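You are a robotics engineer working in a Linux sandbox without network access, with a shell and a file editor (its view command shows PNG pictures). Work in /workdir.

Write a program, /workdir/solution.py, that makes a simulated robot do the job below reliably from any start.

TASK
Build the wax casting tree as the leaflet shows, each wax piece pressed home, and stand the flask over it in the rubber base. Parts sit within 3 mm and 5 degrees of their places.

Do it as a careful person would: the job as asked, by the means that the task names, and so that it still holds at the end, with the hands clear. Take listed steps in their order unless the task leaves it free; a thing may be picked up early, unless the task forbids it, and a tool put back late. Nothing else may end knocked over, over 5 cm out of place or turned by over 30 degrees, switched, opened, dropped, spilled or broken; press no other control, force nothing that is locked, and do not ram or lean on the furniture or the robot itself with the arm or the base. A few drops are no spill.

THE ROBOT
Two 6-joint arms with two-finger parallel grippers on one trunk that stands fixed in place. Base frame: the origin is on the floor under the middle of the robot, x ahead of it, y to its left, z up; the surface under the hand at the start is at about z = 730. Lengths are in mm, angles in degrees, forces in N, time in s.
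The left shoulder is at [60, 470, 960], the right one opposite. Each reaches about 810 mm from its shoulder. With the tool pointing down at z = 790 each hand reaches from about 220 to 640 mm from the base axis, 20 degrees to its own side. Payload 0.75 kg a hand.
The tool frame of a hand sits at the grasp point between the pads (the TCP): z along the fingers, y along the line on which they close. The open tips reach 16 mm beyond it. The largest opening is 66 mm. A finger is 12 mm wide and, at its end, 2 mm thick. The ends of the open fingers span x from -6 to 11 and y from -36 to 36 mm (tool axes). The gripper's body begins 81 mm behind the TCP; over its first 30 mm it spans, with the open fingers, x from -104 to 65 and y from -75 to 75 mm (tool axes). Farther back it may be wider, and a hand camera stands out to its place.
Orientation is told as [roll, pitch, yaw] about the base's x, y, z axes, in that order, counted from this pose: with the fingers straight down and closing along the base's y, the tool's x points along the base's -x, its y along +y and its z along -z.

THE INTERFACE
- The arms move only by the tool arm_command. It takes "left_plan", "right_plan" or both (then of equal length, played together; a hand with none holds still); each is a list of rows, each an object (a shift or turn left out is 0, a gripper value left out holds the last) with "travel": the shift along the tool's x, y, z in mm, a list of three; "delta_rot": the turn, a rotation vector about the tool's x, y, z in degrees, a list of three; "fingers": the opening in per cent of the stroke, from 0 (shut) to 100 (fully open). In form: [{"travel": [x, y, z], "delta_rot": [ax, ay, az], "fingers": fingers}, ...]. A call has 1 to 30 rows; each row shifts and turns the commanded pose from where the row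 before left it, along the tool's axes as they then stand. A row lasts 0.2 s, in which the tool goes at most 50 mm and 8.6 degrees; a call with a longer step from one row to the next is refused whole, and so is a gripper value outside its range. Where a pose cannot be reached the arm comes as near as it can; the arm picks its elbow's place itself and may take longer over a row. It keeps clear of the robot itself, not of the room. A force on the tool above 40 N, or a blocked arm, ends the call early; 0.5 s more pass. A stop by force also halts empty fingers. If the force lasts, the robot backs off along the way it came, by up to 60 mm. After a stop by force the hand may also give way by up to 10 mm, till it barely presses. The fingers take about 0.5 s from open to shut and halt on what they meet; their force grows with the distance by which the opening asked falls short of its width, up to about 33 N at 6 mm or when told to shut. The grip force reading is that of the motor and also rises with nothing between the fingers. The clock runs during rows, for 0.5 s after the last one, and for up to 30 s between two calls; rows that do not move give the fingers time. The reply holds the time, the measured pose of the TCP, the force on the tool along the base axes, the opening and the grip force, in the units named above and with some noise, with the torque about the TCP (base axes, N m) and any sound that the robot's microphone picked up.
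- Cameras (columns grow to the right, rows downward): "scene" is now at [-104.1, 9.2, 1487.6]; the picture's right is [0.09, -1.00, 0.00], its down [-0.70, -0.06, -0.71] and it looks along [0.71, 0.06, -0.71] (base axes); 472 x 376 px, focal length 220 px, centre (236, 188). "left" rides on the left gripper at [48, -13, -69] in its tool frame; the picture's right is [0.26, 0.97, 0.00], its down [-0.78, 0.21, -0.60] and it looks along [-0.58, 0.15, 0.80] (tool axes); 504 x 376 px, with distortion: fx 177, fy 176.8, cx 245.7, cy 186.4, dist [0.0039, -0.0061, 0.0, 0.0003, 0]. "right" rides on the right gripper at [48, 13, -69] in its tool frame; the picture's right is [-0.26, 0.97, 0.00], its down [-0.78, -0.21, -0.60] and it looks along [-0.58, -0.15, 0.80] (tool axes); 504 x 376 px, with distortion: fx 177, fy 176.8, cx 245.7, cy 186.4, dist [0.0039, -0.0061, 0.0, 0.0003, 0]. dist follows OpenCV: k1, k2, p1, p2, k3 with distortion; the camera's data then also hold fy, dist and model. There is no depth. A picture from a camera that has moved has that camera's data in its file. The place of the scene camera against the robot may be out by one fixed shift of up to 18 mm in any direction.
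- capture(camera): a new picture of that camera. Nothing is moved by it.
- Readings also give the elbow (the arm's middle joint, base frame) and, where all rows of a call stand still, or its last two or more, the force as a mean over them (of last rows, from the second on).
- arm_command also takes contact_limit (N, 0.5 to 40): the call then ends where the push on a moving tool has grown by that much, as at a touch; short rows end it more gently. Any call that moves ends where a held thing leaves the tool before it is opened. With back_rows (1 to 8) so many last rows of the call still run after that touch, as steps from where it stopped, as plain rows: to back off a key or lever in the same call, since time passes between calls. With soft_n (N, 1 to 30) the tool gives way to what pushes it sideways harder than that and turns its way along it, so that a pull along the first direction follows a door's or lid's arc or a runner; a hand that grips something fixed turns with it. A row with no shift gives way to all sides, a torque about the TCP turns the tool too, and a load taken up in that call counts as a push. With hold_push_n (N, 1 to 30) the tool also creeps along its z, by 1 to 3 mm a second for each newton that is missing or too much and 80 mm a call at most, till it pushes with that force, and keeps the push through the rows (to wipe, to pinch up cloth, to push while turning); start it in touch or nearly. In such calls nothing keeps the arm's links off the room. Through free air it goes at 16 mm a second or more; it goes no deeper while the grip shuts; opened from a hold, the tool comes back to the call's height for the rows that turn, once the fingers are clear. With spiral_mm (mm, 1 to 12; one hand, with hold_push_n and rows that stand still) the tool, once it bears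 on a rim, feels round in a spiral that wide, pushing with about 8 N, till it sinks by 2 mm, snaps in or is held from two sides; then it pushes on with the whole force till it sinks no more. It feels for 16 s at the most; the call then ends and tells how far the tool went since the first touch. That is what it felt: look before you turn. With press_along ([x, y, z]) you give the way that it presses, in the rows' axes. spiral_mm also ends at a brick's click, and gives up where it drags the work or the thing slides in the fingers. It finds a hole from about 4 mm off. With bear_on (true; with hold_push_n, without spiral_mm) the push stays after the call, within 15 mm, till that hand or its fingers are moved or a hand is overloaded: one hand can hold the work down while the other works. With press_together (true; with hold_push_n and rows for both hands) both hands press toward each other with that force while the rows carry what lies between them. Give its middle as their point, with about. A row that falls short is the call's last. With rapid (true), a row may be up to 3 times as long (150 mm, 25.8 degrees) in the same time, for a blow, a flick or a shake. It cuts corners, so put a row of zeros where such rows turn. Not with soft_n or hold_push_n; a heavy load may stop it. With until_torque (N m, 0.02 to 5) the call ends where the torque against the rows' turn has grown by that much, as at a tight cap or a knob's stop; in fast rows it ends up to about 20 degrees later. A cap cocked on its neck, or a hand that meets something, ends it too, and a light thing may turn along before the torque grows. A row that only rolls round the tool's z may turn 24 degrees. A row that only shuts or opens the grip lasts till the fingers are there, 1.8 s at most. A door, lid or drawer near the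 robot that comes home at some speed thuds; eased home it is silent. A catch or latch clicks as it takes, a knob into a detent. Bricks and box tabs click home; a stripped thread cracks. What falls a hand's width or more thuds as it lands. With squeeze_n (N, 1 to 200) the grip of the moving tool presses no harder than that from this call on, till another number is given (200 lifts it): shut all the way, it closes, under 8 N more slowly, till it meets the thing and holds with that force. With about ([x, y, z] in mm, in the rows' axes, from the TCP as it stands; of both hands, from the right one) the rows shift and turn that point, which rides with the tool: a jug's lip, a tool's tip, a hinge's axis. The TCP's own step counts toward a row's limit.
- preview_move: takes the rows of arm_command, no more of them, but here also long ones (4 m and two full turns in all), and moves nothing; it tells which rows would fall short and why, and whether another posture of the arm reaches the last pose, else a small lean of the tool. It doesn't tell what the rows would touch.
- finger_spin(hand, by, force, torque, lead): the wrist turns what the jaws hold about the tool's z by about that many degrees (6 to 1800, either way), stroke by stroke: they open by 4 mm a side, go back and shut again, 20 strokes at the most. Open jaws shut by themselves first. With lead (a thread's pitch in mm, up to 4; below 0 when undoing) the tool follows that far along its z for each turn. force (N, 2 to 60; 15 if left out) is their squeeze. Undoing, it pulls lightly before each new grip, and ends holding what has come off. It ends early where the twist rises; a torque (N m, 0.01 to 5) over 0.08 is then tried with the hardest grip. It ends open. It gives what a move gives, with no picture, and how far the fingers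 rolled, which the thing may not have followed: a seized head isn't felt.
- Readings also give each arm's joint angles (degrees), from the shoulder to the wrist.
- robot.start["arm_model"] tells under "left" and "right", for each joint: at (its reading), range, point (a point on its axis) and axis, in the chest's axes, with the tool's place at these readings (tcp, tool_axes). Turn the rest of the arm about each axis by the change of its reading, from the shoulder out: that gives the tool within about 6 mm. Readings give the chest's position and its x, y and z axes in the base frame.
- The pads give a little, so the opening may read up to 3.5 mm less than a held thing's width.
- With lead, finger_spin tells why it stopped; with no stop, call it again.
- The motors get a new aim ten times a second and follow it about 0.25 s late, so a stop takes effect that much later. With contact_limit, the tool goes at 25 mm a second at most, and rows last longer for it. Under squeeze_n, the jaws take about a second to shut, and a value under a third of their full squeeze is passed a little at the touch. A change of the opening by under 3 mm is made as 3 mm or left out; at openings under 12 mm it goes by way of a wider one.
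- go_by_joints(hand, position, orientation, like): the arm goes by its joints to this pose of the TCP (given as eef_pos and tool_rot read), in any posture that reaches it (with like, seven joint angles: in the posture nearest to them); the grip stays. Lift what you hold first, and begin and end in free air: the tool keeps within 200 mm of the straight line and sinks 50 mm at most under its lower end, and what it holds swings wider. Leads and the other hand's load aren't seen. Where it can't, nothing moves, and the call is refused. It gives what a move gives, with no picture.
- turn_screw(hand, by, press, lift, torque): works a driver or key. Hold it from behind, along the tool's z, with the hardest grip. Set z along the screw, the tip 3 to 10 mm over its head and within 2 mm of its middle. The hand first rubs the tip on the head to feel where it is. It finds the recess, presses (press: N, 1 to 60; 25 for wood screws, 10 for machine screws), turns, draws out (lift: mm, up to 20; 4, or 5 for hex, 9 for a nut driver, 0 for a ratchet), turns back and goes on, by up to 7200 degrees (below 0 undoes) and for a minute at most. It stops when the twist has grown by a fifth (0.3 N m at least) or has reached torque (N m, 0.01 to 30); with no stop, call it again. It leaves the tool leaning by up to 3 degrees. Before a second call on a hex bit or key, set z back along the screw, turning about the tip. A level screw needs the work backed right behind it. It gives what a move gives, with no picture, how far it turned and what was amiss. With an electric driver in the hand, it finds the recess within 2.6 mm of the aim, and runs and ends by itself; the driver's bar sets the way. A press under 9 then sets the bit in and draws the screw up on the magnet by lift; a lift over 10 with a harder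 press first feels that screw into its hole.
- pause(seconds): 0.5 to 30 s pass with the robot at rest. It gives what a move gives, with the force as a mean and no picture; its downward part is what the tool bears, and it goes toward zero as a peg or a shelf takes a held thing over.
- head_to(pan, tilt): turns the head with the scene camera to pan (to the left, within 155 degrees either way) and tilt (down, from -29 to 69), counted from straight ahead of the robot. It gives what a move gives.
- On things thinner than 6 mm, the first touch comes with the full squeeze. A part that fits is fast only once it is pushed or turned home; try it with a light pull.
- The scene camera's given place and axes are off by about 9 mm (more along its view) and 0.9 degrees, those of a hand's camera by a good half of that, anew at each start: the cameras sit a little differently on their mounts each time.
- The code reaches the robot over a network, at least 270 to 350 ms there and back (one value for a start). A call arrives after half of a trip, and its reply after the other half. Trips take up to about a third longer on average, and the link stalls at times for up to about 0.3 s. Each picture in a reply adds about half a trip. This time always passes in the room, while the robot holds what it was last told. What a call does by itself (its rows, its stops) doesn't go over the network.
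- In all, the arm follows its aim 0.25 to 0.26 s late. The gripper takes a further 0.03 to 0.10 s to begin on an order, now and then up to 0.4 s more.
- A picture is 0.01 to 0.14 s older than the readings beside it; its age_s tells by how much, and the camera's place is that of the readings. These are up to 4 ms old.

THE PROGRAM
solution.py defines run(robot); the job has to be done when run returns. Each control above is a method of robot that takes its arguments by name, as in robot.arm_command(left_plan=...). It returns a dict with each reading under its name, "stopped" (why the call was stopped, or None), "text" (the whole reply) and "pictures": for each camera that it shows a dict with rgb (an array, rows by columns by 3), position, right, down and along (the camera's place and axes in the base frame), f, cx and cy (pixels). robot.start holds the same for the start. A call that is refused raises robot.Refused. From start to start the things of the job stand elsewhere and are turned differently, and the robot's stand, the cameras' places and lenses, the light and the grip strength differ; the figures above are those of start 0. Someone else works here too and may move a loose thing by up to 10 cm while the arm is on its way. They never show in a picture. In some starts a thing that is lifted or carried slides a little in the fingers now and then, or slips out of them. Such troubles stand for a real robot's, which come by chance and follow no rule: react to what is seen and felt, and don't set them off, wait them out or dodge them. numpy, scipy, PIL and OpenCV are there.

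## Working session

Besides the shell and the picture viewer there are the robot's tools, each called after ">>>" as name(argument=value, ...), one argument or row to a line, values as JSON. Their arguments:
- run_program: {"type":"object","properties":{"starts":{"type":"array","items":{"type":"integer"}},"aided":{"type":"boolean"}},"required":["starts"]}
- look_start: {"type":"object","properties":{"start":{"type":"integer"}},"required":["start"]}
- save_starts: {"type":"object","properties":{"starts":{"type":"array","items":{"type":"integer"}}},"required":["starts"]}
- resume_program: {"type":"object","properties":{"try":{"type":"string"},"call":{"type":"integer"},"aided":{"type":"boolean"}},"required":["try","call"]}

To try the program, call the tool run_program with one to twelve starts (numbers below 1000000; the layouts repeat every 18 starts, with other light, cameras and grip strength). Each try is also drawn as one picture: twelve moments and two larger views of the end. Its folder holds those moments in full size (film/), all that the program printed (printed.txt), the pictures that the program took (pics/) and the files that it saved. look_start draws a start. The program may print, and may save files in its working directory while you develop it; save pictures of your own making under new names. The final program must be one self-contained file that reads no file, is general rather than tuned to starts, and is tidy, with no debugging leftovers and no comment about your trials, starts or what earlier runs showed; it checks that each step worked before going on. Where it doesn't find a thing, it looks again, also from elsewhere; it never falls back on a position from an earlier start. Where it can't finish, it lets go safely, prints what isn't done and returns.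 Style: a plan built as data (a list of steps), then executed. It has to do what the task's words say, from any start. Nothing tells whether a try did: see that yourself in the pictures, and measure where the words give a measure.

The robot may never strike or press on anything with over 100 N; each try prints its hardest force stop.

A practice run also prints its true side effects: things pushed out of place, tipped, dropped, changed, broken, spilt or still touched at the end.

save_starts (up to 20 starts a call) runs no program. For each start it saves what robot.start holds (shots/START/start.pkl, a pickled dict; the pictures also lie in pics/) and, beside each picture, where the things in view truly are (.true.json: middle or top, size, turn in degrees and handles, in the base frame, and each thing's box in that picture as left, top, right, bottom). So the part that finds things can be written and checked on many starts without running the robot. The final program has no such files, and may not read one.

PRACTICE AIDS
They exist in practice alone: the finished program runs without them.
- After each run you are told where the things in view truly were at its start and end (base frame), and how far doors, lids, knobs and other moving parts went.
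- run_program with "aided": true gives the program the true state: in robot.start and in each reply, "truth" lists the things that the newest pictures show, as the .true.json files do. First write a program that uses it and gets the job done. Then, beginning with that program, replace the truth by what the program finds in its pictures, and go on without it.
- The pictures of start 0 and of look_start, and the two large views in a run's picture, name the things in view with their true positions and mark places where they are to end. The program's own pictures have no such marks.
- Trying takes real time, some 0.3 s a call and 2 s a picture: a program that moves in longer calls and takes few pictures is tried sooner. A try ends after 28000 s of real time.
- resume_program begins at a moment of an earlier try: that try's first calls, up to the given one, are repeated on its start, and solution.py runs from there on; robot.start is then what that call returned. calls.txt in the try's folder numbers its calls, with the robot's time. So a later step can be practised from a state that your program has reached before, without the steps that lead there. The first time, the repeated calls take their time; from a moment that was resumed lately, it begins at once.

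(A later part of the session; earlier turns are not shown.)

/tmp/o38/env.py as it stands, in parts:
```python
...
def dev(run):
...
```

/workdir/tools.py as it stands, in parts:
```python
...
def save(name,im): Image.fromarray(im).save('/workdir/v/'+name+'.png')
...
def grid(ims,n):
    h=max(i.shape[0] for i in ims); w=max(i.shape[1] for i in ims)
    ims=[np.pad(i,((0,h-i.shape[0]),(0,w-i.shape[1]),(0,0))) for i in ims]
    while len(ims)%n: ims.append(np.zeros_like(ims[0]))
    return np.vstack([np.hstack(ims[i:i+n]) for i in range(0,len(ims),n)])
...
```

View /workdir/runs/043_start142/film.png

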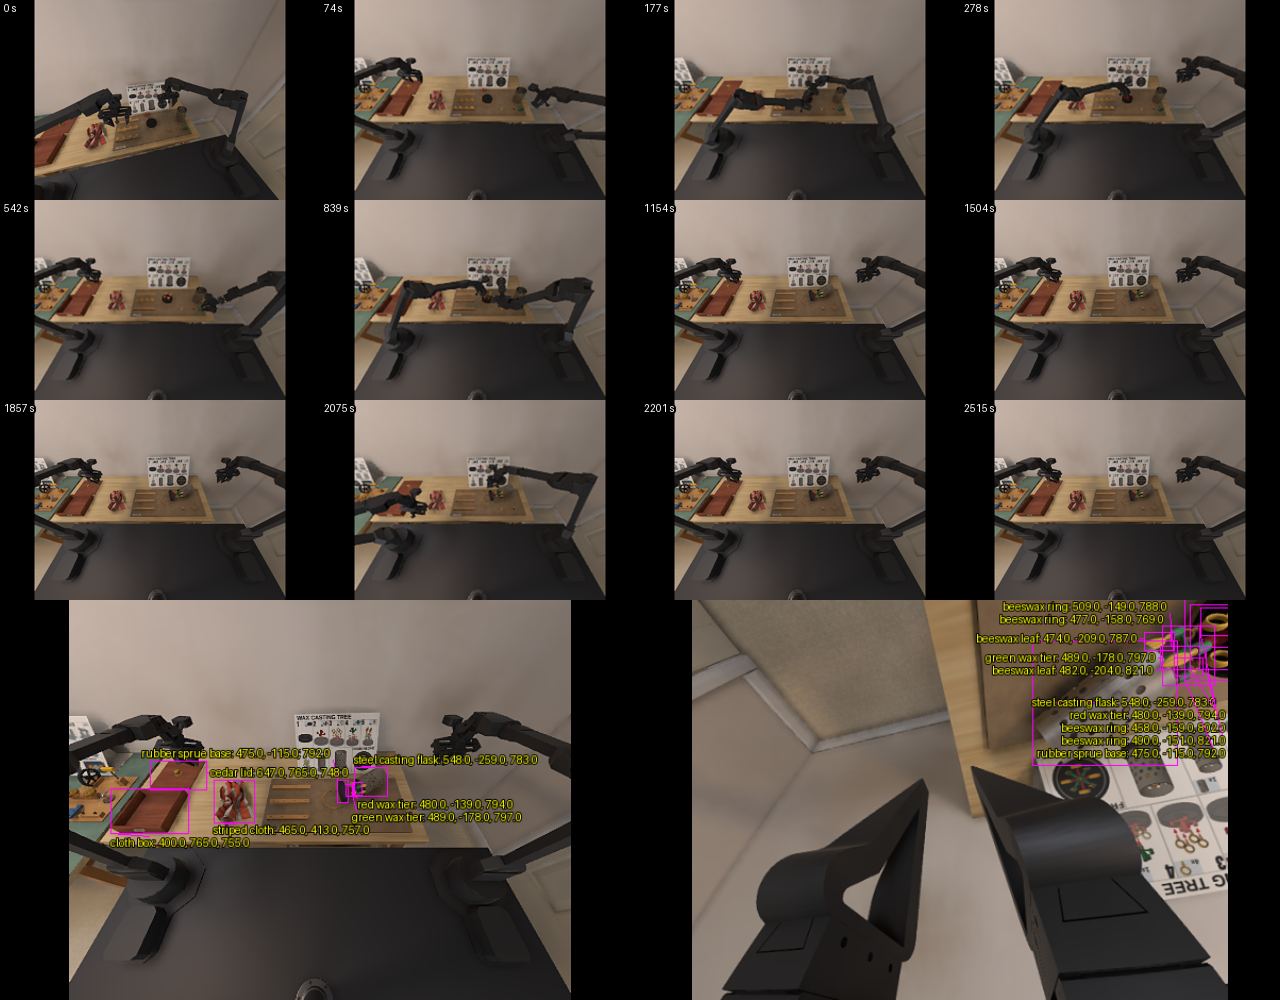

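```bash
cd /workdir && export OMP_NUM_THREADS=1 OPENBLAS_NUM_THREADS=1 && cat > t126.py <<'E'
from env import *
D=dev('043_start142')
for i in range(444,480):
    n,k,r=D['log'][i]
    if 'right_eef_pos' in r and n!='capture': print(i,n,{a:(len(b)) for a,b in k.items() if 'plan' in a},r['right_eef_pos'],r['right_tool_rot'],'gap',r['right_finger_gap'],'F',r['right_force'],r['stopped'],r.get('heard'))
    else: print(i,n,k)
ims=[list(D['log'][i][2]['pictures'].values())[0]['rgb'] for i in range(451,470) if D['log'][i][0]=='capture']
print(len(ims))
save('a',grid(ims[:6],2))
save('b',grid(ims[6:12],2))
E
python3 t126.py; cat t97.py; cat show.py; cat tools.py
```

```text
444 arm_command {'right_plan': 10} [425.7, -337.4, 879.4] [0.6, -20.2, 48.1] gap 27.8 F [-3.0, -1.0, -2.3] None None
445 capture {'camera': 'right'}
446 arm_command {'right_plan': 5} [425.7, -337.0, 879.6] [0.7, -20.3, 48.0] gap 1.6 F [-0.4, -0.8, 0.5] None None
447 arm_command {'right_plan': 12} [425.6, -336.8, 905.5] [0.6, -20.7, 47.9] gap 1.6 F [2.5, 1.5, -2.3] None None
448 capture {'camera': 'right'}
449 arm_command {'right_plan': 26} [430.7, -103.4, 1050.8] [-0.6, -20.1, 114.3] gap 1.6 F [-11.3, -8.5, -9.9] None None
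450 arm_command {'left_plan': 30} [430.9, -103.2, 1050.7] [-0.7, -20.0, 114.3] gap 1.6 F [-2.8, -2.4, -3.4] None None
451 arm_command {'left_plan': 19} [430.9, -103.1, 1050.5] [-0.6, -20.0, 114.3] gap 1.6 F [-2.5, -2.7, -5.6] None None
452 capture {'camera': 'left'}
453 capture {'camera': 'right'}
454 arm_command {'right_plan': 10} [434.6, -98.9, 1025.5] [1.5, -19.2, 112.7] gap 1.6 F [5.8, 3.5, 1.8] None None
455 capture {'camera': 'left'}
456 capture {'camera': 'right'}
457 arm_command {'right_plan': 11} [433.8, -104.0, 1014.6] [-0.9, -10.4, 116.1] gap 1.6 F [17.0, 12.6, -0.9] None None
458 capture {'camera': 'left'}
459 capture {'camera': 'right'}
460 arm_command {'right_plan': 16} [427.9, -88.9, 986.6] [0.0, -11.6, 116.9] gap 1.6 F [-0.4, -1.7, 0.1] None None
461 capture {'camera': 'left'}
462 capture {'camera': 'right'}
463 arm_command {'right_plan': 19} [399.9, -67.7, 974.8] [-4.5, -10.4, 115.7] gap 1.6 F [12.8, 9.5, 6.9] None None
464 capture {'camera': 'left'}
465 capture {'camera': 'right'}
466 arm_command {'right_plan': 16} [400.1, -65.7, 968.2] [-7.2, -14.1, 115.1] gap 1.6 F [5.3, 5.9, 34.0] None None
467 capture {'camera': 'left'}
468 capture {'camera': 'right'}
469 arm_command {'right_plan': 30} [408.2, -68.5, 967.4] [-5.4, -17.0, 114.1] gap 1.9 F [-16.8, -17.1, 26.2] None None
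470 arm_command {'right_plan': 15} [409.5, -68.2, 966.9] [-5.2, -17.7, 113.9] gap 1.9 F [2.6, 2.3, 5.6] stopped in row 7 (right hand): the force on the tool passed its limit at 40 N (the readings are from after the stop); the commanded pose is now the measured one None
471 arm_command {'left_plan': 30} [410.2, -69.0, 967.2] [-5.3, -17.5, 113.7] gap 1.9 F [2.4, 0.5, 2.6] None None
472 arm_command {'left_plan': 30} [410.3, -69.2, 967.3] [-5.3, -17.4, 113.7] gap 1.9 F [1.1, 0.7, 1.1] None None
473 arm_command {'left_plan': 5} [410.3, -69.2, 967.3] [-5.3, -17.4, 113.7] gap 1.9 F [1.1, -0.3, 1.6] None None
474 arm_command {'right_plan': 5} [410.5, -69.5, 967.4] [-5.3, -17.4, 113.6] gap 1.9 F [-4.6, -5.8, -1.9] None None
475 arm_command {'right_plan': 4} [411.2, -70.1, 967.4] [-5.4, -17.1, 113.6] gap 12.0 F [1.3, -1.1, -0.7] None None
476 arm_command {'right_plan': 11} [408.0, -72.4, 1000.6] [-5.4, -16.6, 113.4] gap 12.0 F [-3.9, -4.6, -2.7] None None
477 arm_command {'right_plan': 30} [452.4, -470.2, 985.1] [0.9, -13.1, -0.4] gap 12.0 F [0.7, 0.6, 4.3] None None
478 arm_command {'right_plan': 3} [451.7, -470.0, 984.9] [0.9, -12.8, -0.4] gap 12.0 F [-4.5, -0.5, -2.1] None None
479 arm_command {'right_plan': 20} [434.3, -91.5, 1044.6] [1.9, -30.2, -20.9] gap 28.1 F [0.3, 3.4, 2.5] None None
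12
from env import *
import types
_x=open('/workdir/xk.py').read();exec(_x[_x.index('def _named'):_x.index('def hook')])
def getW(run,call): return unstash(Rb(),'/workdir/runs/%s/st_%d.pkl'%(run,call))[0]
if __name__=='__main__':
  W=getW('034_start43',404);a=W.right;print(a.joints.errors,a.gap,a.q,a.camera.T[:3,3])
  R=Room(W,a,a.gap,alone=True)
  for q in ([53,55,75,-143,18,154],[53,54,76,-143,18,154],[52,52,77,-142,17,152],[50,49,80,-141,17,150],[48,46,83,-139,16,148],[45,42,86,-138,15,145],[43,39,88,-137,14,143],[42,38,90,-136,14,142]):
    q=np.array(q,float);print(q,R.at(q,50).round(1),R.at(q+[0,1.5,0,0,0,0],50).round(1),a.pose_at(q)[:3,3].round(0))
from env import *
def overlay(f,k=1,box=None,names=None,flip=True,gamma=.8):
    im=(255*(f['rgb']/255)**gamma).astype(np.uint8);im=cv2.resize(im,None,fx=k,fy=k,interpolation=cv2.INTER_CUBIC)
    for n,P,w in f['pts']:
        if names is not None and n not in names: continue
        for p,x in zip(P,w): cv2.circle(im,tuple(np.round(((p+.5)*k-.5)*8).astype(int).tolist()),4 if k<2 else 6,(0,255,255) if x>.4 else (255,0,255),-1,cv2.LINE_AA,3)
    if box is not None:
        im=np.pad(im,((600,600),(600,600),(0,0)));b=(np.array(box)*k+600).astype(int);im=im[b[1]:b[3],b[0]:b[2]]
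    im=rot(im) if flip and f['rgb'].shape[1]>480 else np.ascontiguousarray(im)
    cv2.putText(im,'%s %s %s'%(f['call'],f['note'],'' if f['ok'] else 'FAIL'),(4,14),0,.45,(255,255,255))
    return im
def around(f,name,k=3,r=60,**kw):
    P=[p for n,p,w in f['pts'] if n==name];c=max(P,key=len).mean(0) if P else np.array([246,215])
    return overlay(f,k,np.r_[c-r,c+r].round(),**kw)
def summary(f): return '%s %s ok=%d t=%.2f sur=%.0f '%(f['call'],f['note'],f['ok'],f['t'],f['sur'])+' '.join('%s:%.2f/%d'%s for s in f['sup'])
import pickle, json, numpy as np, cv2
from PIL import Image
def load(s): return pickle.load(open(f'/workdir/shots/{s}/start.pkl','rb'))
def truth(s):
    return json.load(open(f'/workdir/shots/{s}/pics/000_scene.true.json'))['things']
def up(im,k,box=None):
    if box: im=im[box[1]:box[3],box[0]:box[2]]
    return cv2.resize(im,None,fx=k,fy=k,interpolation=cv2.INTER_CUBIC)
def save(name,im): Image.fromarray(im).save('/workdir/v/'+name+'.png')
def rot(im): return np.ascontiguousarray(im[::-1,::-1])
def rd(p): return np.array(Image.open(p).convert('RGB'))
def grid(ims,n):
    h=max(i.shape[0] for i in ims); w=max(i.shape[1] for i in ims)
    ims=[np.pad(i,((0,h-i.shape[0]),(0,w-i.shape[1]),(0,0))) for i in ims]
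    while len(ims)%n: ims.append(np.zeros_like(ims[0]))
    return np.vstack([np.hstack(ims[i:i+n]) for i in range(0,len(ims),n)])
def plot(series,w=500,h=260,title='',line=True):
    im=np.full((h,w,3),255,np.uint8)
    X=np.concatenate([s[0] for s in series]);Y=np.concatenate([s[1] for s in series])
    x0,x1,y0,y1=X.min(),X.max()+1e-9,Y.min(),Y.max()+1e-9
    f=lambda x,y:(int(45+(x-x0)/(x1-x0)*(w-55)),int(h-20-(y-y0)/(y1-y0)*(h-40)))
    for y in np.linspace(y0,y1,5):
        cv2.line(im,f(x0,y),f(x1,y),(225,225,225));cv2.putText(im,'%.2f'%y,(0,f(x0,y)[1]),0,.38,(0,0,0))
    for x in np.linspace(x0,x1,5): cv2.putText(im,'%.1f'%x,(f(x,y0)[0]-15,h-5),0,.38,(0,0,0))
    for s,c in zip(series,[(220,0,0),(0,0,220),(0,150,0),(200,0,200),(0,160,160),(160,120,0)]*5):
        P=[f(x,y) for x,y in zip(*s)]
        for p in P: cv2.circle(im,p,2,c,-1)
        if line:
            for a,b in zip(P,P[1:]): cv2.line(im,a,b,c)
    cv2.putText(im,title,(50,12),0,.45,(0,0,0))
    return im
```

```bash
cd /workdir && cat src/c_belief* src/d_vision* src/f_world*
```

```text
# -------------------------------------------------------------------------------------- belief

class Belief:
    """The covariance of all that is uncertain. Each node owns some entries of the error state."""

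    def __init__(self):
        self.nodes, self.P = [], np.zeros((0, 0))

    def add(self, node, sigma):
        self.nodes.append(node)
        self.P = block_diag(self.P, np.diag(sigma ** 2))
        return slice(len(self.P) - len(sigma), len(self.P))

    def root(self):
        values, vectors = np.linalg.eigh(self.P)
        return vectors * np.sqrt(np.maximum(values, 0))

    def correct(self, x, P):
        for node in self.nodes:
            node.absorb(x[node.slot])
        self.P = (P + P.T) / 2

    def measure(self, H, error, sigma):
        gain = self.P @ H.T @ np.linalg.inv(H @ self.P @ H.T + np.diag(sigma ** 2))
        self.correct(gain @ error, self.P - gain @ H @ self.P)


class Frame:
    """A pose on a parent frame; with sigma it is uncertain and part of the belief."""

    def __init__(self, belief, parent, T, sigma=None):
        self.belief, self.parent, self.T = belief, parent, T
        self.slot = None if sigma is None else belief.add(self, sigma)

    def absorb(self, x):
        self.T = self.T @ twist(x)

    def world(self, x=None):
        T = self.T if x is None or self.slot is None else self.T @ twist(x[self.slot])
        return self.parent.world(x) @ T if self.parent else T

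    @property
    def position(self):
        return self.world()[:3, 3]

    def jacobian(self):
        """The twist of this frame, in the world's axes, for each entry of the error state."""
        J = self.parent.jacobian() if self.parent else np.zeros((6, len(self.belief.P)))
        if self.slot is not None:
            J[:, self.slot] += adjoint(self.world())
        return J

    def loosen(self, sigma, at=np.eye(4)):
        """Allows for an unknown movement, told in the axes of the local pose `at`."""
        A = adjoint(at) * sigma
        self.belief.P[self.slot, self.slot] += A @ A.T

    def reset(self, parent, T, sigma, at=np.eye(4)):
        self.parent, self.T = parent, T
        self.belief.P[self.slot, :] = self.belief.P[:, self.slot] = 0
        self.loosen(sigma, at)

    def attach(self, parent):
        """Hands the frame over to another parent without moving it."""
        T, F = self.world(), np.eye(len(self.belief.P))
        F[self.slot] = adjoint(inverse(T)) @ (self.jacobian() - parent.jacobian())
        self.belief.P = F @ self.belief.P @ F.T
        self.parent, self.T = parent, inverse(parent.world()) @ T

    def pin(self, T, sigma, at=np.eye(4)):
        """Takes the pose on the parent to be T, as firmly as sigma says in the axes of `at`."""
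        H = np.zeros((6, len(self.belief.P)))
        H[:, self.slot] = adjoint(inverse(at))
        self.belief.measure(H, untwist(inverse(self.T @ at) @ T @ at), sigma)


class Body(Frame):
    """A solid at a frame.

    support: the share of its outline found in the last picture, of which `least` is needed to accept it.
    footing: the same for its peg alone.
    """

    def __init__(self, belief, name, shape, parent, T, sigma=None):
        super().__init__(belief, parent, T, sigma)
        self.name, self.shape = name, shape
        self.support = self.footing = self.samples = self.misses = 0
        self.placed, self.least = False, {"flask": 0.3, "board": 0.5}.get(name, 0.4)

    @property
    def middle(self):
        return carry(self.world(), self.shape.middle)


# -------------------------------------------------------------------------------------- vision

HEAD_HEIGHT = 1350.0  # only the scene camera is higher than this


def first_hits(bodies, poses, eye, rays):
    """Distance, material and normal of the first surface along each ray."""
    distance, material, normal = np.full(len(rays), 1e9), np.full(len(rays), ROOM), np.zeros_like(rays)
    for body, T in zip(bodies, poses):
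        offset, radius = carry(T, body.shape.middle) - eye, body.shape.radius
        near = np.flatnonzero(offset @ offset - (rays @ offset) ** 2 < radius ** 2)
        if len(near):
            far, stuff, facing = body.shape.cast(carry(inverse(T), eye), rays[near] @ T[:3, :3])
            closer = far < distance[near]
            i = near[closer]
            distance[i], material[i], normal[i] = far[closer], stuff[closer], facing[closer] @ T[:3, :3].T
    return distance, material, normal


class Outline:
    """The visible edge points of one body, in its own frame, with the change of look across each."""

    def __init__(self, body, points, normals, contrast):
        self.body, self.points, self.normals, self.contrast = body, points, normals, contrast


class View:
    """A picture, taken by a camera whose pose is a frame of the belief."""

    def __init__(self, picture, camera):
        self.camera, self.rgb = camera, picture["rgb"]
        self.focal = np.array([picture["f"], picture.get("fy", picture["f"])])
        self.centre = np.array([picture["cx"], picture["cy"]])
        self.distortion = np.array(picture.get("dist", np.zeros(5)), float)
        self.size = np.array(self.rgb.shape[1::-1])
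        self.colour = cv2.GaussianBlur(self.rgb.astype(np.float32), (0, 0), 0.6)
        r, g, b = np.log(self.colour + 8).transpose(2, 0, 1)
        glare = np.maximum(self.colour[..., 1] - self.colour[..., 2] - 60, 0) / 100  # overexposed yellow is pale
        self.looks = {0: np.dstack([r - g, g - b + glare, (r + g) * 0.175])}
        self.noise = max(1.5, np.median(np.linalg.norm(self.colour[:, 2:] - self.colour[:, :-2], axis=2)) / 2)

    def pixels(self, points):
        """Projects points given in the camera's frame."""
        x, y = np.moveaxis(points[..., :2] / np.maximum(points[..., 2:], 1e-3), -1, 0)
        k1, k2, p1, p2, k3 = self.distortion
        r = np.minimum(x * x + y * y, 4)
        g = 1 + r * (k1 + r * (k2 + r * k3))
        bent = [x * g + 2 * p1 * x * y + p2 * (r + 2 * x * x), y * g + 2 * p2 * x * y + p1 * (r + 2 * y * y)]
        return np.stack(bent, -1) * self.focal + self.centre

    def project(self, points):
        return self.pixels(carry(inverse(self.camera.world()), points))

    def rays(self, pixels):
        plain = (np.reshape(pixels, (-1, 1, 2)) - self.centre) / self.focal
        plain = cv2.undistortPoints(plain, np.eye(3), self.distortion)[:, 0]
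        return unit(np.c_[plain, np.ones(len(plain))]) @ self.camera.world()[:3, :3].T

    def inside(self, pixels, margin=4):
        return ((pixels >= margin) & (pixels < self.size - margin)).all(-1)

    def look(self, blur):
        if blur not in self.looks:
            self.looks[blur] = cv2.GaussianBlur(self.looks[0], (0, 0), blur)
        return self.looks[blur]

    @staticmethod
    def at(image, pixels):
        """The image's values at an array of pixels of any shape."""
        count, depth = pixels.size // 2, image.shape[2:]
        rows = np.zeros((count // 500 + 1, 500, 2), np.float32)
        rows.reshape(-1, 2)[:count] = pixels.reshape(-1, 2)
        values = cv2.remap(image, rows, None, cv2.INTER_LINEAR, borderMode=cv2.BORDER_REPLICATE)
        return values.reshape(-1, *depth)[:count].reshape(*pixels.shape[:-1], *depth)

    def outlines(self, wanted, scene, x=None):
        camera = self.camera.world(x)
        eye, poses, found = camera[:3, 3], [body.world(x) for body in scene], []
        for body in wanted:
            T = body.world(x)
            step = 1.5 if body.shape.radius < 50 else 3.5
            points, normals, inner = body.shape.outline(carry(inverse(T), eye), step / self.focal[0])
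            seen = carry(inverse(camera) @ T, points)
            keep = (seen[:, 2] > 15) & self.inside(self.pixels(seen))
            found.append((points[keep], normals[keep], inner[keep], T))
        sight = np.vstack([carry(T, points) - eye for points, _, _, T in found])
        side = np.vstack([normals @ T[:3, :3].T for _, normals, _, T in found]) / self.focal[0]
        inner = np.concatenate([item[2] for item in found])
        far, rays = np.linalg.norm(sight, axis=1), unit(sight)
        hits = first_hits(scene, poses, eye, unit(np.vstack([rays, rays - side, rays + 1.5 * side])))
        distance, material, normal = (a.reshape(3, len(rays), *a.shape[1:]) for a in hits)
        crease = np.isin(inner, (WOOD, BOARD, RUBBER)) & ((normal[1] * normal[2]).sum(1) < 0.5)
        visible = (distance[0] > far - 0.3) & (material[1] == inner) & ((material[2] != inner) | crease)
        visible &= (distance[2] > far * 0.95 - 3) & (material[2] != ROBOT) & ~np.isin(inner, (ROBOT, SHADE))
        visible &= (inner != BOARD) | (eye[2] > HEAD_HEIGHT)  # close up, its edge is mixed up with shadows
        visible &= (inner != HOLE) | ((normal[1] * rays).sum(1) < -0.45)
        contrast = LOOKS[inner] - LOOKS[material[2]]
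        contrast[np.linalg.norm(contrast, axis=1) < 0.22] = 0
        cuts = np.cumsum([len(item[0]) for item in found])[:-1]
        return [Outline(body, points[ok], normals[ok], change[ok]) for body, (points, normals, _, _), ok, change
                in zip(wanted, found, np.split(visible, cuts), np.split(contrast, cuts)) if ok.sum() >= 8]

    def linearize(self, outline, T):
        """Pixels, outward directions and pixel shifts per twist of an outline at pose T in the camera."""
        seen = carry(T, outline.points)
        pixels = self.pixels(seen)
        slopes = np.stack([self.pixels(seen + 0.01 * axis) - pixels for axis in T[:3, :3].T], -1) / 0.01
        along = np.cross(outline.normals, unit(seen) @ T[:3, :3])
        across = unit(np.einsum("nij,nj->ni", slopes, along))[:, ::-1] * [1, -1]
        across *= np.sign(np.einsum("ni,nij,nj->n", across, slopes, outline.normals))[:, None]
        return pixels, across, np.concatenate([slopes, np.cross(outline.points[:, None], slopes)], -1)

    def agreement(self, pixels, across, contrast, blur):
        """How well the picture changes across edge points as their materials lead one to expect."""
        image, step = self.look(blur), across * max(1.3, 1.2 * blur)
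        change = self.at(image, pixels - step) - self.at(image, pixels + step)
        return (change * contrast).sum(-1) / np.maximum((contrast ** 2).sum(-1), 0.05) ** 0.75

    def edges(self, pixels, across, contrast, reach):
        """The distance from each point to the nearest fitting edge, and that edge's worth."""
        steps = np.arange(-np.ceil(reach) - 1, np.ceil(reach) + 1.1, 0.5)
        line, along = pixels[:, None] + across[:, None] * steps[:, None], across[:, None, ::-1] * [0.7, -0.7]
        profile = sum(self.at(self.colour, line + k * along) for k in (-1, 0, 1)) / 3
        slope = np.linalg.norm(profile[:, 2:] - profile[:, :-2], axis=2)
        before, peak, after = slope[:, :-2], slope[:, 1:-1], slope[:, 2:]
        fitting = np.clip(self.agreement(line[:, 2:-2], across[:, None], contrast[:, None], 0) / 0.2, 0, 1)
        fitting[~contrast.any(1)] = 0.5
        worth = fitting * np.clip(peak / self.noise / 3 - 0.2, 0, 1) * (peak >= before) * (peak > after)
        rank = worth * np.sqrt(peak) * np.exp(-0.5 * (steps[2:-2] / reach) ** 2)
        best = np.arange(len(pixels)), rank.argmax(1)
        bend = np.minimum(before - 2 * peak + after, -1e-6)[best]
        return steps[2:-2][best[1]] + np.clip(0.25 * (before - after)[best] / bend, -0.5, 0.5), worth[best]

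    def scan(self, frame, bodies, scene, poses):
        """How well the picture shows the bodies, for each of several poses of the frame they stand on."""
        outlines = self.outlines(bodies, scene)
        if not outlines:
            return np.zeros(len(poses))
        local = [inverse(frame.world()) @ outline.body.world() for outline in outlines]
        points = np.vstack([carry(T, outline.points) for outline, T in zip(outlines, local)])
        normals = np.vstack([outline.normals @ T[:3, :3].T for outline, T in zip(outlines, local)])
        contrast, scores = np.vstack([outline.contrast for outline in outlines]), []
        points, normals, contrast = points[::2], normals[::2], contrast[::2]
        for batch in np.array_split(poses, len(poses) // 1000 + 1):
            pixels, beside = (self.project(p @ batch[:, :3, :3].transpose(0, 2, 1) + batch[:, None, :3, 3])
                              for p in (points, points + normals))
            fitting = self.agreement(pixels, unit(beside - pixels), contrast, 1)
            scores.append((np.clip(fitting * 2.5, -0.3, 1) * self.inside(pixels, 0)).mean(1))
        return np.concatenate(scores)

    def search(self, outlines, gains, rng):
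        """A coarse search among the likely states for the one that puts the outlines on edges."""
        rows = []
        for outline, gain in zip(outlines, gains):
            pixels, across, shifts = self.linearize(outline, inverse(self.camera.world()) @ outline.body.world())
            usable = np.flatnonzero(outline.contrast.any(1))
            pick = usable[::1 + len(usable) // int(4 * np.sqrt(len(usable)) + 1)]
            rows.append((pixels[pick], across[pick], outline.contrast[pick], shifts[pick] @ gain))
        pixels, across, contrast, shifts = map(np.concatenate, zip(*rows))
        if len(pixels) < 8:
            return np.zeros(shifts.shape[2])
        flat = shifts.reshape(-1, shifts.shape[2])
        power, axes = np.linalg.eigh(flat.T @ flat / len(pixels))
        size, axes = np.sqrt(power[power > 0.1]), axes[:, power > 0.1]
        if size.max(initial=0) < 1:
            return np.zeros(shifts.shape[2])
        shifts = (flat @ axes).T.astype(np.float32)
        states = rng.standard_normal((1500, len(size))) * 1.3
        for blur in [b for b in (6, 4, 4, 3, 2, 2) if b < size.max()] + [1, 1, 0, 0]:
            states[0] = 0
            moved = pixels + (states @ shifts).reshape(len(states), -1, 2)
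            score = (np.clip(self.agreement(moved, across, contrast, blur) * 2.5, -0.3, 1) * self.inside(moved, 0))
            best = states[np.argsort((states ** 2).sum(1) - score.mean(1) * 150)[:25]]
            jitter = rng.standard_normal((500, len(size))) * np.minimum(0.6, max(blur, 0.7) * 0.6 / size)
            states = np.vstack([best[:1], best, best[rng.integers(25, size=500)] + jitter * rng.random((500, 1))])
        return axes @ best[0]

    def fit(self, wanted, scene, rng, needed=()):
        """Updates the belief from this picture; nothing changes unless the needed bodies are found."""
        belief = self.camera.belief
        count = len(belief.P)
        for body in wanted:
            body.support = body.samples = 0
        outlines = self.outlines(wanted, scene)
        if not outlines:
            return not needed
        root, own = belief.root(), self.camera.jacobian()
        gains = {body: adjoint(inverse(body.world())) @ (body.jacobian() - own) @ root for body in wanted}
        state = self.search(outlines, [gains[o.body] for o in outlines], rng)
        slack = {body: np.zeros(7) for body in wanted}
        for round_, reach in enumerate((3.5, 3, 2.5, 2, 1.5, 1.5, 1.5)):
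            x = root @ state
            if round_ in (0, 3):
                outlines = self.outlines(wanted, scene, x)
            camera, terms = inverse(self.camera.world(x)), []
            H, g = np.eye(count), -state
            for outline in outlines:
                body = outline.body
                term = self.evidence(outline, camera @ body.world(x), slack[body], reach)
                if round_ < 3 or body.support > 0.25:
                    terms.append((body, *term))
            for body, A, b, floor in terms:
                ease = A[:6] @ np.linalg.inv(A + np.linalg.inv(floor))
                H += gains[body].T @ (A[:6, :6] - ease @ A[:, :6]) @ gains[body]
                g = g + gains[body].T @ (b[:6] - ease @ b)
            step = np.linalg.solve(H, g)
            state = state + step
            for body, A, b, floor in terms:
                slack[body] = np.linalg.solve(A + np.linalg.inv(floor), b - A[:, :6] @ gains[body] @ step)
        if any(body.support < body.least for body in needed):
            return False
        belief.correct(root @ state, root @ np.linalg.solve(H, root.T))
        return True

    def evidence(self, outline, T, slack, reach):
        """Normal equations for a body's twist and for a swelling of its outline, with their noise floor.

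        The slimmer an outline is, the less it tells of movements along the line of sight.
        """
        body = outline.body
        pixels, across, shifts = self.linearize(outline, T)
        J = np.c_[np.einsum("ni,nij->nj", across, shifts), outline.contrast.any(1)]
        expected = J @ slack
        error, worth = self.edges(pixels + across * expected[:, None], across, outline.contrast, reach)
        weight = worth / (1 + (error / (0.6 * reach)) ** 2) ** 2
        usable, found = outline.contrast.any(1), worth * (np.abs(error) < 1)
        foot = found[usable & (outline.points[:, 2] < PEG + 5)]
        body.samples, body.support = usable.sum(), found[usable].sum() / max(usable.sum(), 1)
        body.footing = foot.mean() if len(foot) >= 10 and body.name in RACKS else 1
        weight *= min(1, np.sqrt(100 / len(weight))) / 0.6 ** 2
        centre = outline.points.mean(0)
        sight = carry(T, centre) @ T[:3, :3]
        depth = adjoint(shift(*centre)) @ block_diag(sight[:, None], skew(unit(sight)))
        floor = np.diag(np.r_[spread(np.linalg.norm(sight) * 6e-4, 0.15 if body.shape.radius < 50 else 0.03), 0.2] ** 2)
        floor[:6, :6] += depth @ depth.T / (np.linalg.eigvalsh(np.cov(pixels.T))[0] + 4) ** 2
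        return J.T @ (J * weight[:, None]), J.T @ (weight * (error + expected)), floor


# --------------------------------------------------------------------------------------- world

KNOCK = spread((4, 4, 3), (3, 3, 6))  # how far the base may be jolted in its ring


class Lost(Trouble):
    """A thing has to be sought anew."""

    def __init__(self, body, how="is not where it was"):
        super().__init__(f"the {body.name} {how}")
        self.body = body


class World:
    """The robot and what it knows of the things on the table."""

    def __init__(self, robot):
        self.robot, self.belief, self.rng = robot, Belief(), np.random.default_rng(0)
        self.left, self.right = self.arms = [Arm(self, name) for name in ("left", "right")]
        self.board = self.body("board", None, np.eye(4), spread(1, 1))
        self.base = self.body("base", self.board, np.eye(4), spread((0.6, 0.6, 0.1), (0.1, 0.1, 0.4)))
        self.stock = {name: [self.body(name, self.board, shift(x, y, RACK_TOP - PEG), spread(0.2, (0.5, 0.5, 0.3)))
                             for x, y in holes] for name, holes in RACKS.items()}
        self.stock |= {name: [self.body(name, self.board, np.eye(4), spread(1, 1))] for name in LOOSE}
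        self.red, self.green, self.flask = (self.stock[name][0] for name in LOOSE)
        self.things, self.fixtures, self.sounds = [], [self.body("platform", None, np.eye(4))], []
        self.head = self.builder = None

    def body(self, name, parent, T, sigma=None):
        return Body(self.belief, name, SHAPES[name], parent, T, sigma)

    def ask(self, control, **arguments):
        """Calls the robot and takes in the readings and sounds of its reply."""
        try:
            reply = getattr(self.robot, control)(**arguments)
        except self.robot.Refused as reason:
            raise Trouble(f"{control} was refused: {reason}") from None
        if reply.get("heard"):
            self.sounds.append(reply["heard"])
        for arm in self.arms:
            if arm.name + "_eef_pos" in reply:
                arm.read(reply)
        return reply

    def other(self, arm):
        return self.right if arm is self.left else self.left

    def scene(self, eye=None):
        parts = [part for arm in self.arms for part in arm.parts if arm is not eye or part not in arm.links]
        return self.things + self.fixtures + parts

    def fit(self, view, eye=None, needed=()):
        """Fits all known things to a picture, and counts how often a thing was missed in its place."""
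        found = view.fit(self.things, self.scene(eye), self.rng, needed)
        tiers = [tier for tier in (self.red, self.green) if tier.placed]
        tree = max([self.base] + tiers, key=lambda body: body.samples)
        if tree.samples > 60 and tree.support < 0.35:
            found |= self.refit(view, eye, self.base, KNOCK, [tree, *needed])
        for body in self.things:
            if found and body.samples > 60 and not 0.15 < body.support < 0.3:
                body.misses = body.misses + 1 if body.support < 0.2 else 0
        return found

    def refit(self, view, eye, node, sigma, needed):
        """Fits a picture again with more doubt about one node; the doubt stays only if that helps."""
        before = self.belief.P.copy()
        self.belief.P[node.slot, node.slot] += np.diag(sigma ** 2)
        found = view.fit(self.things, self.scene(eye), self.rng, needed)
        if not found:
            self.belief.P = before
        return found
```

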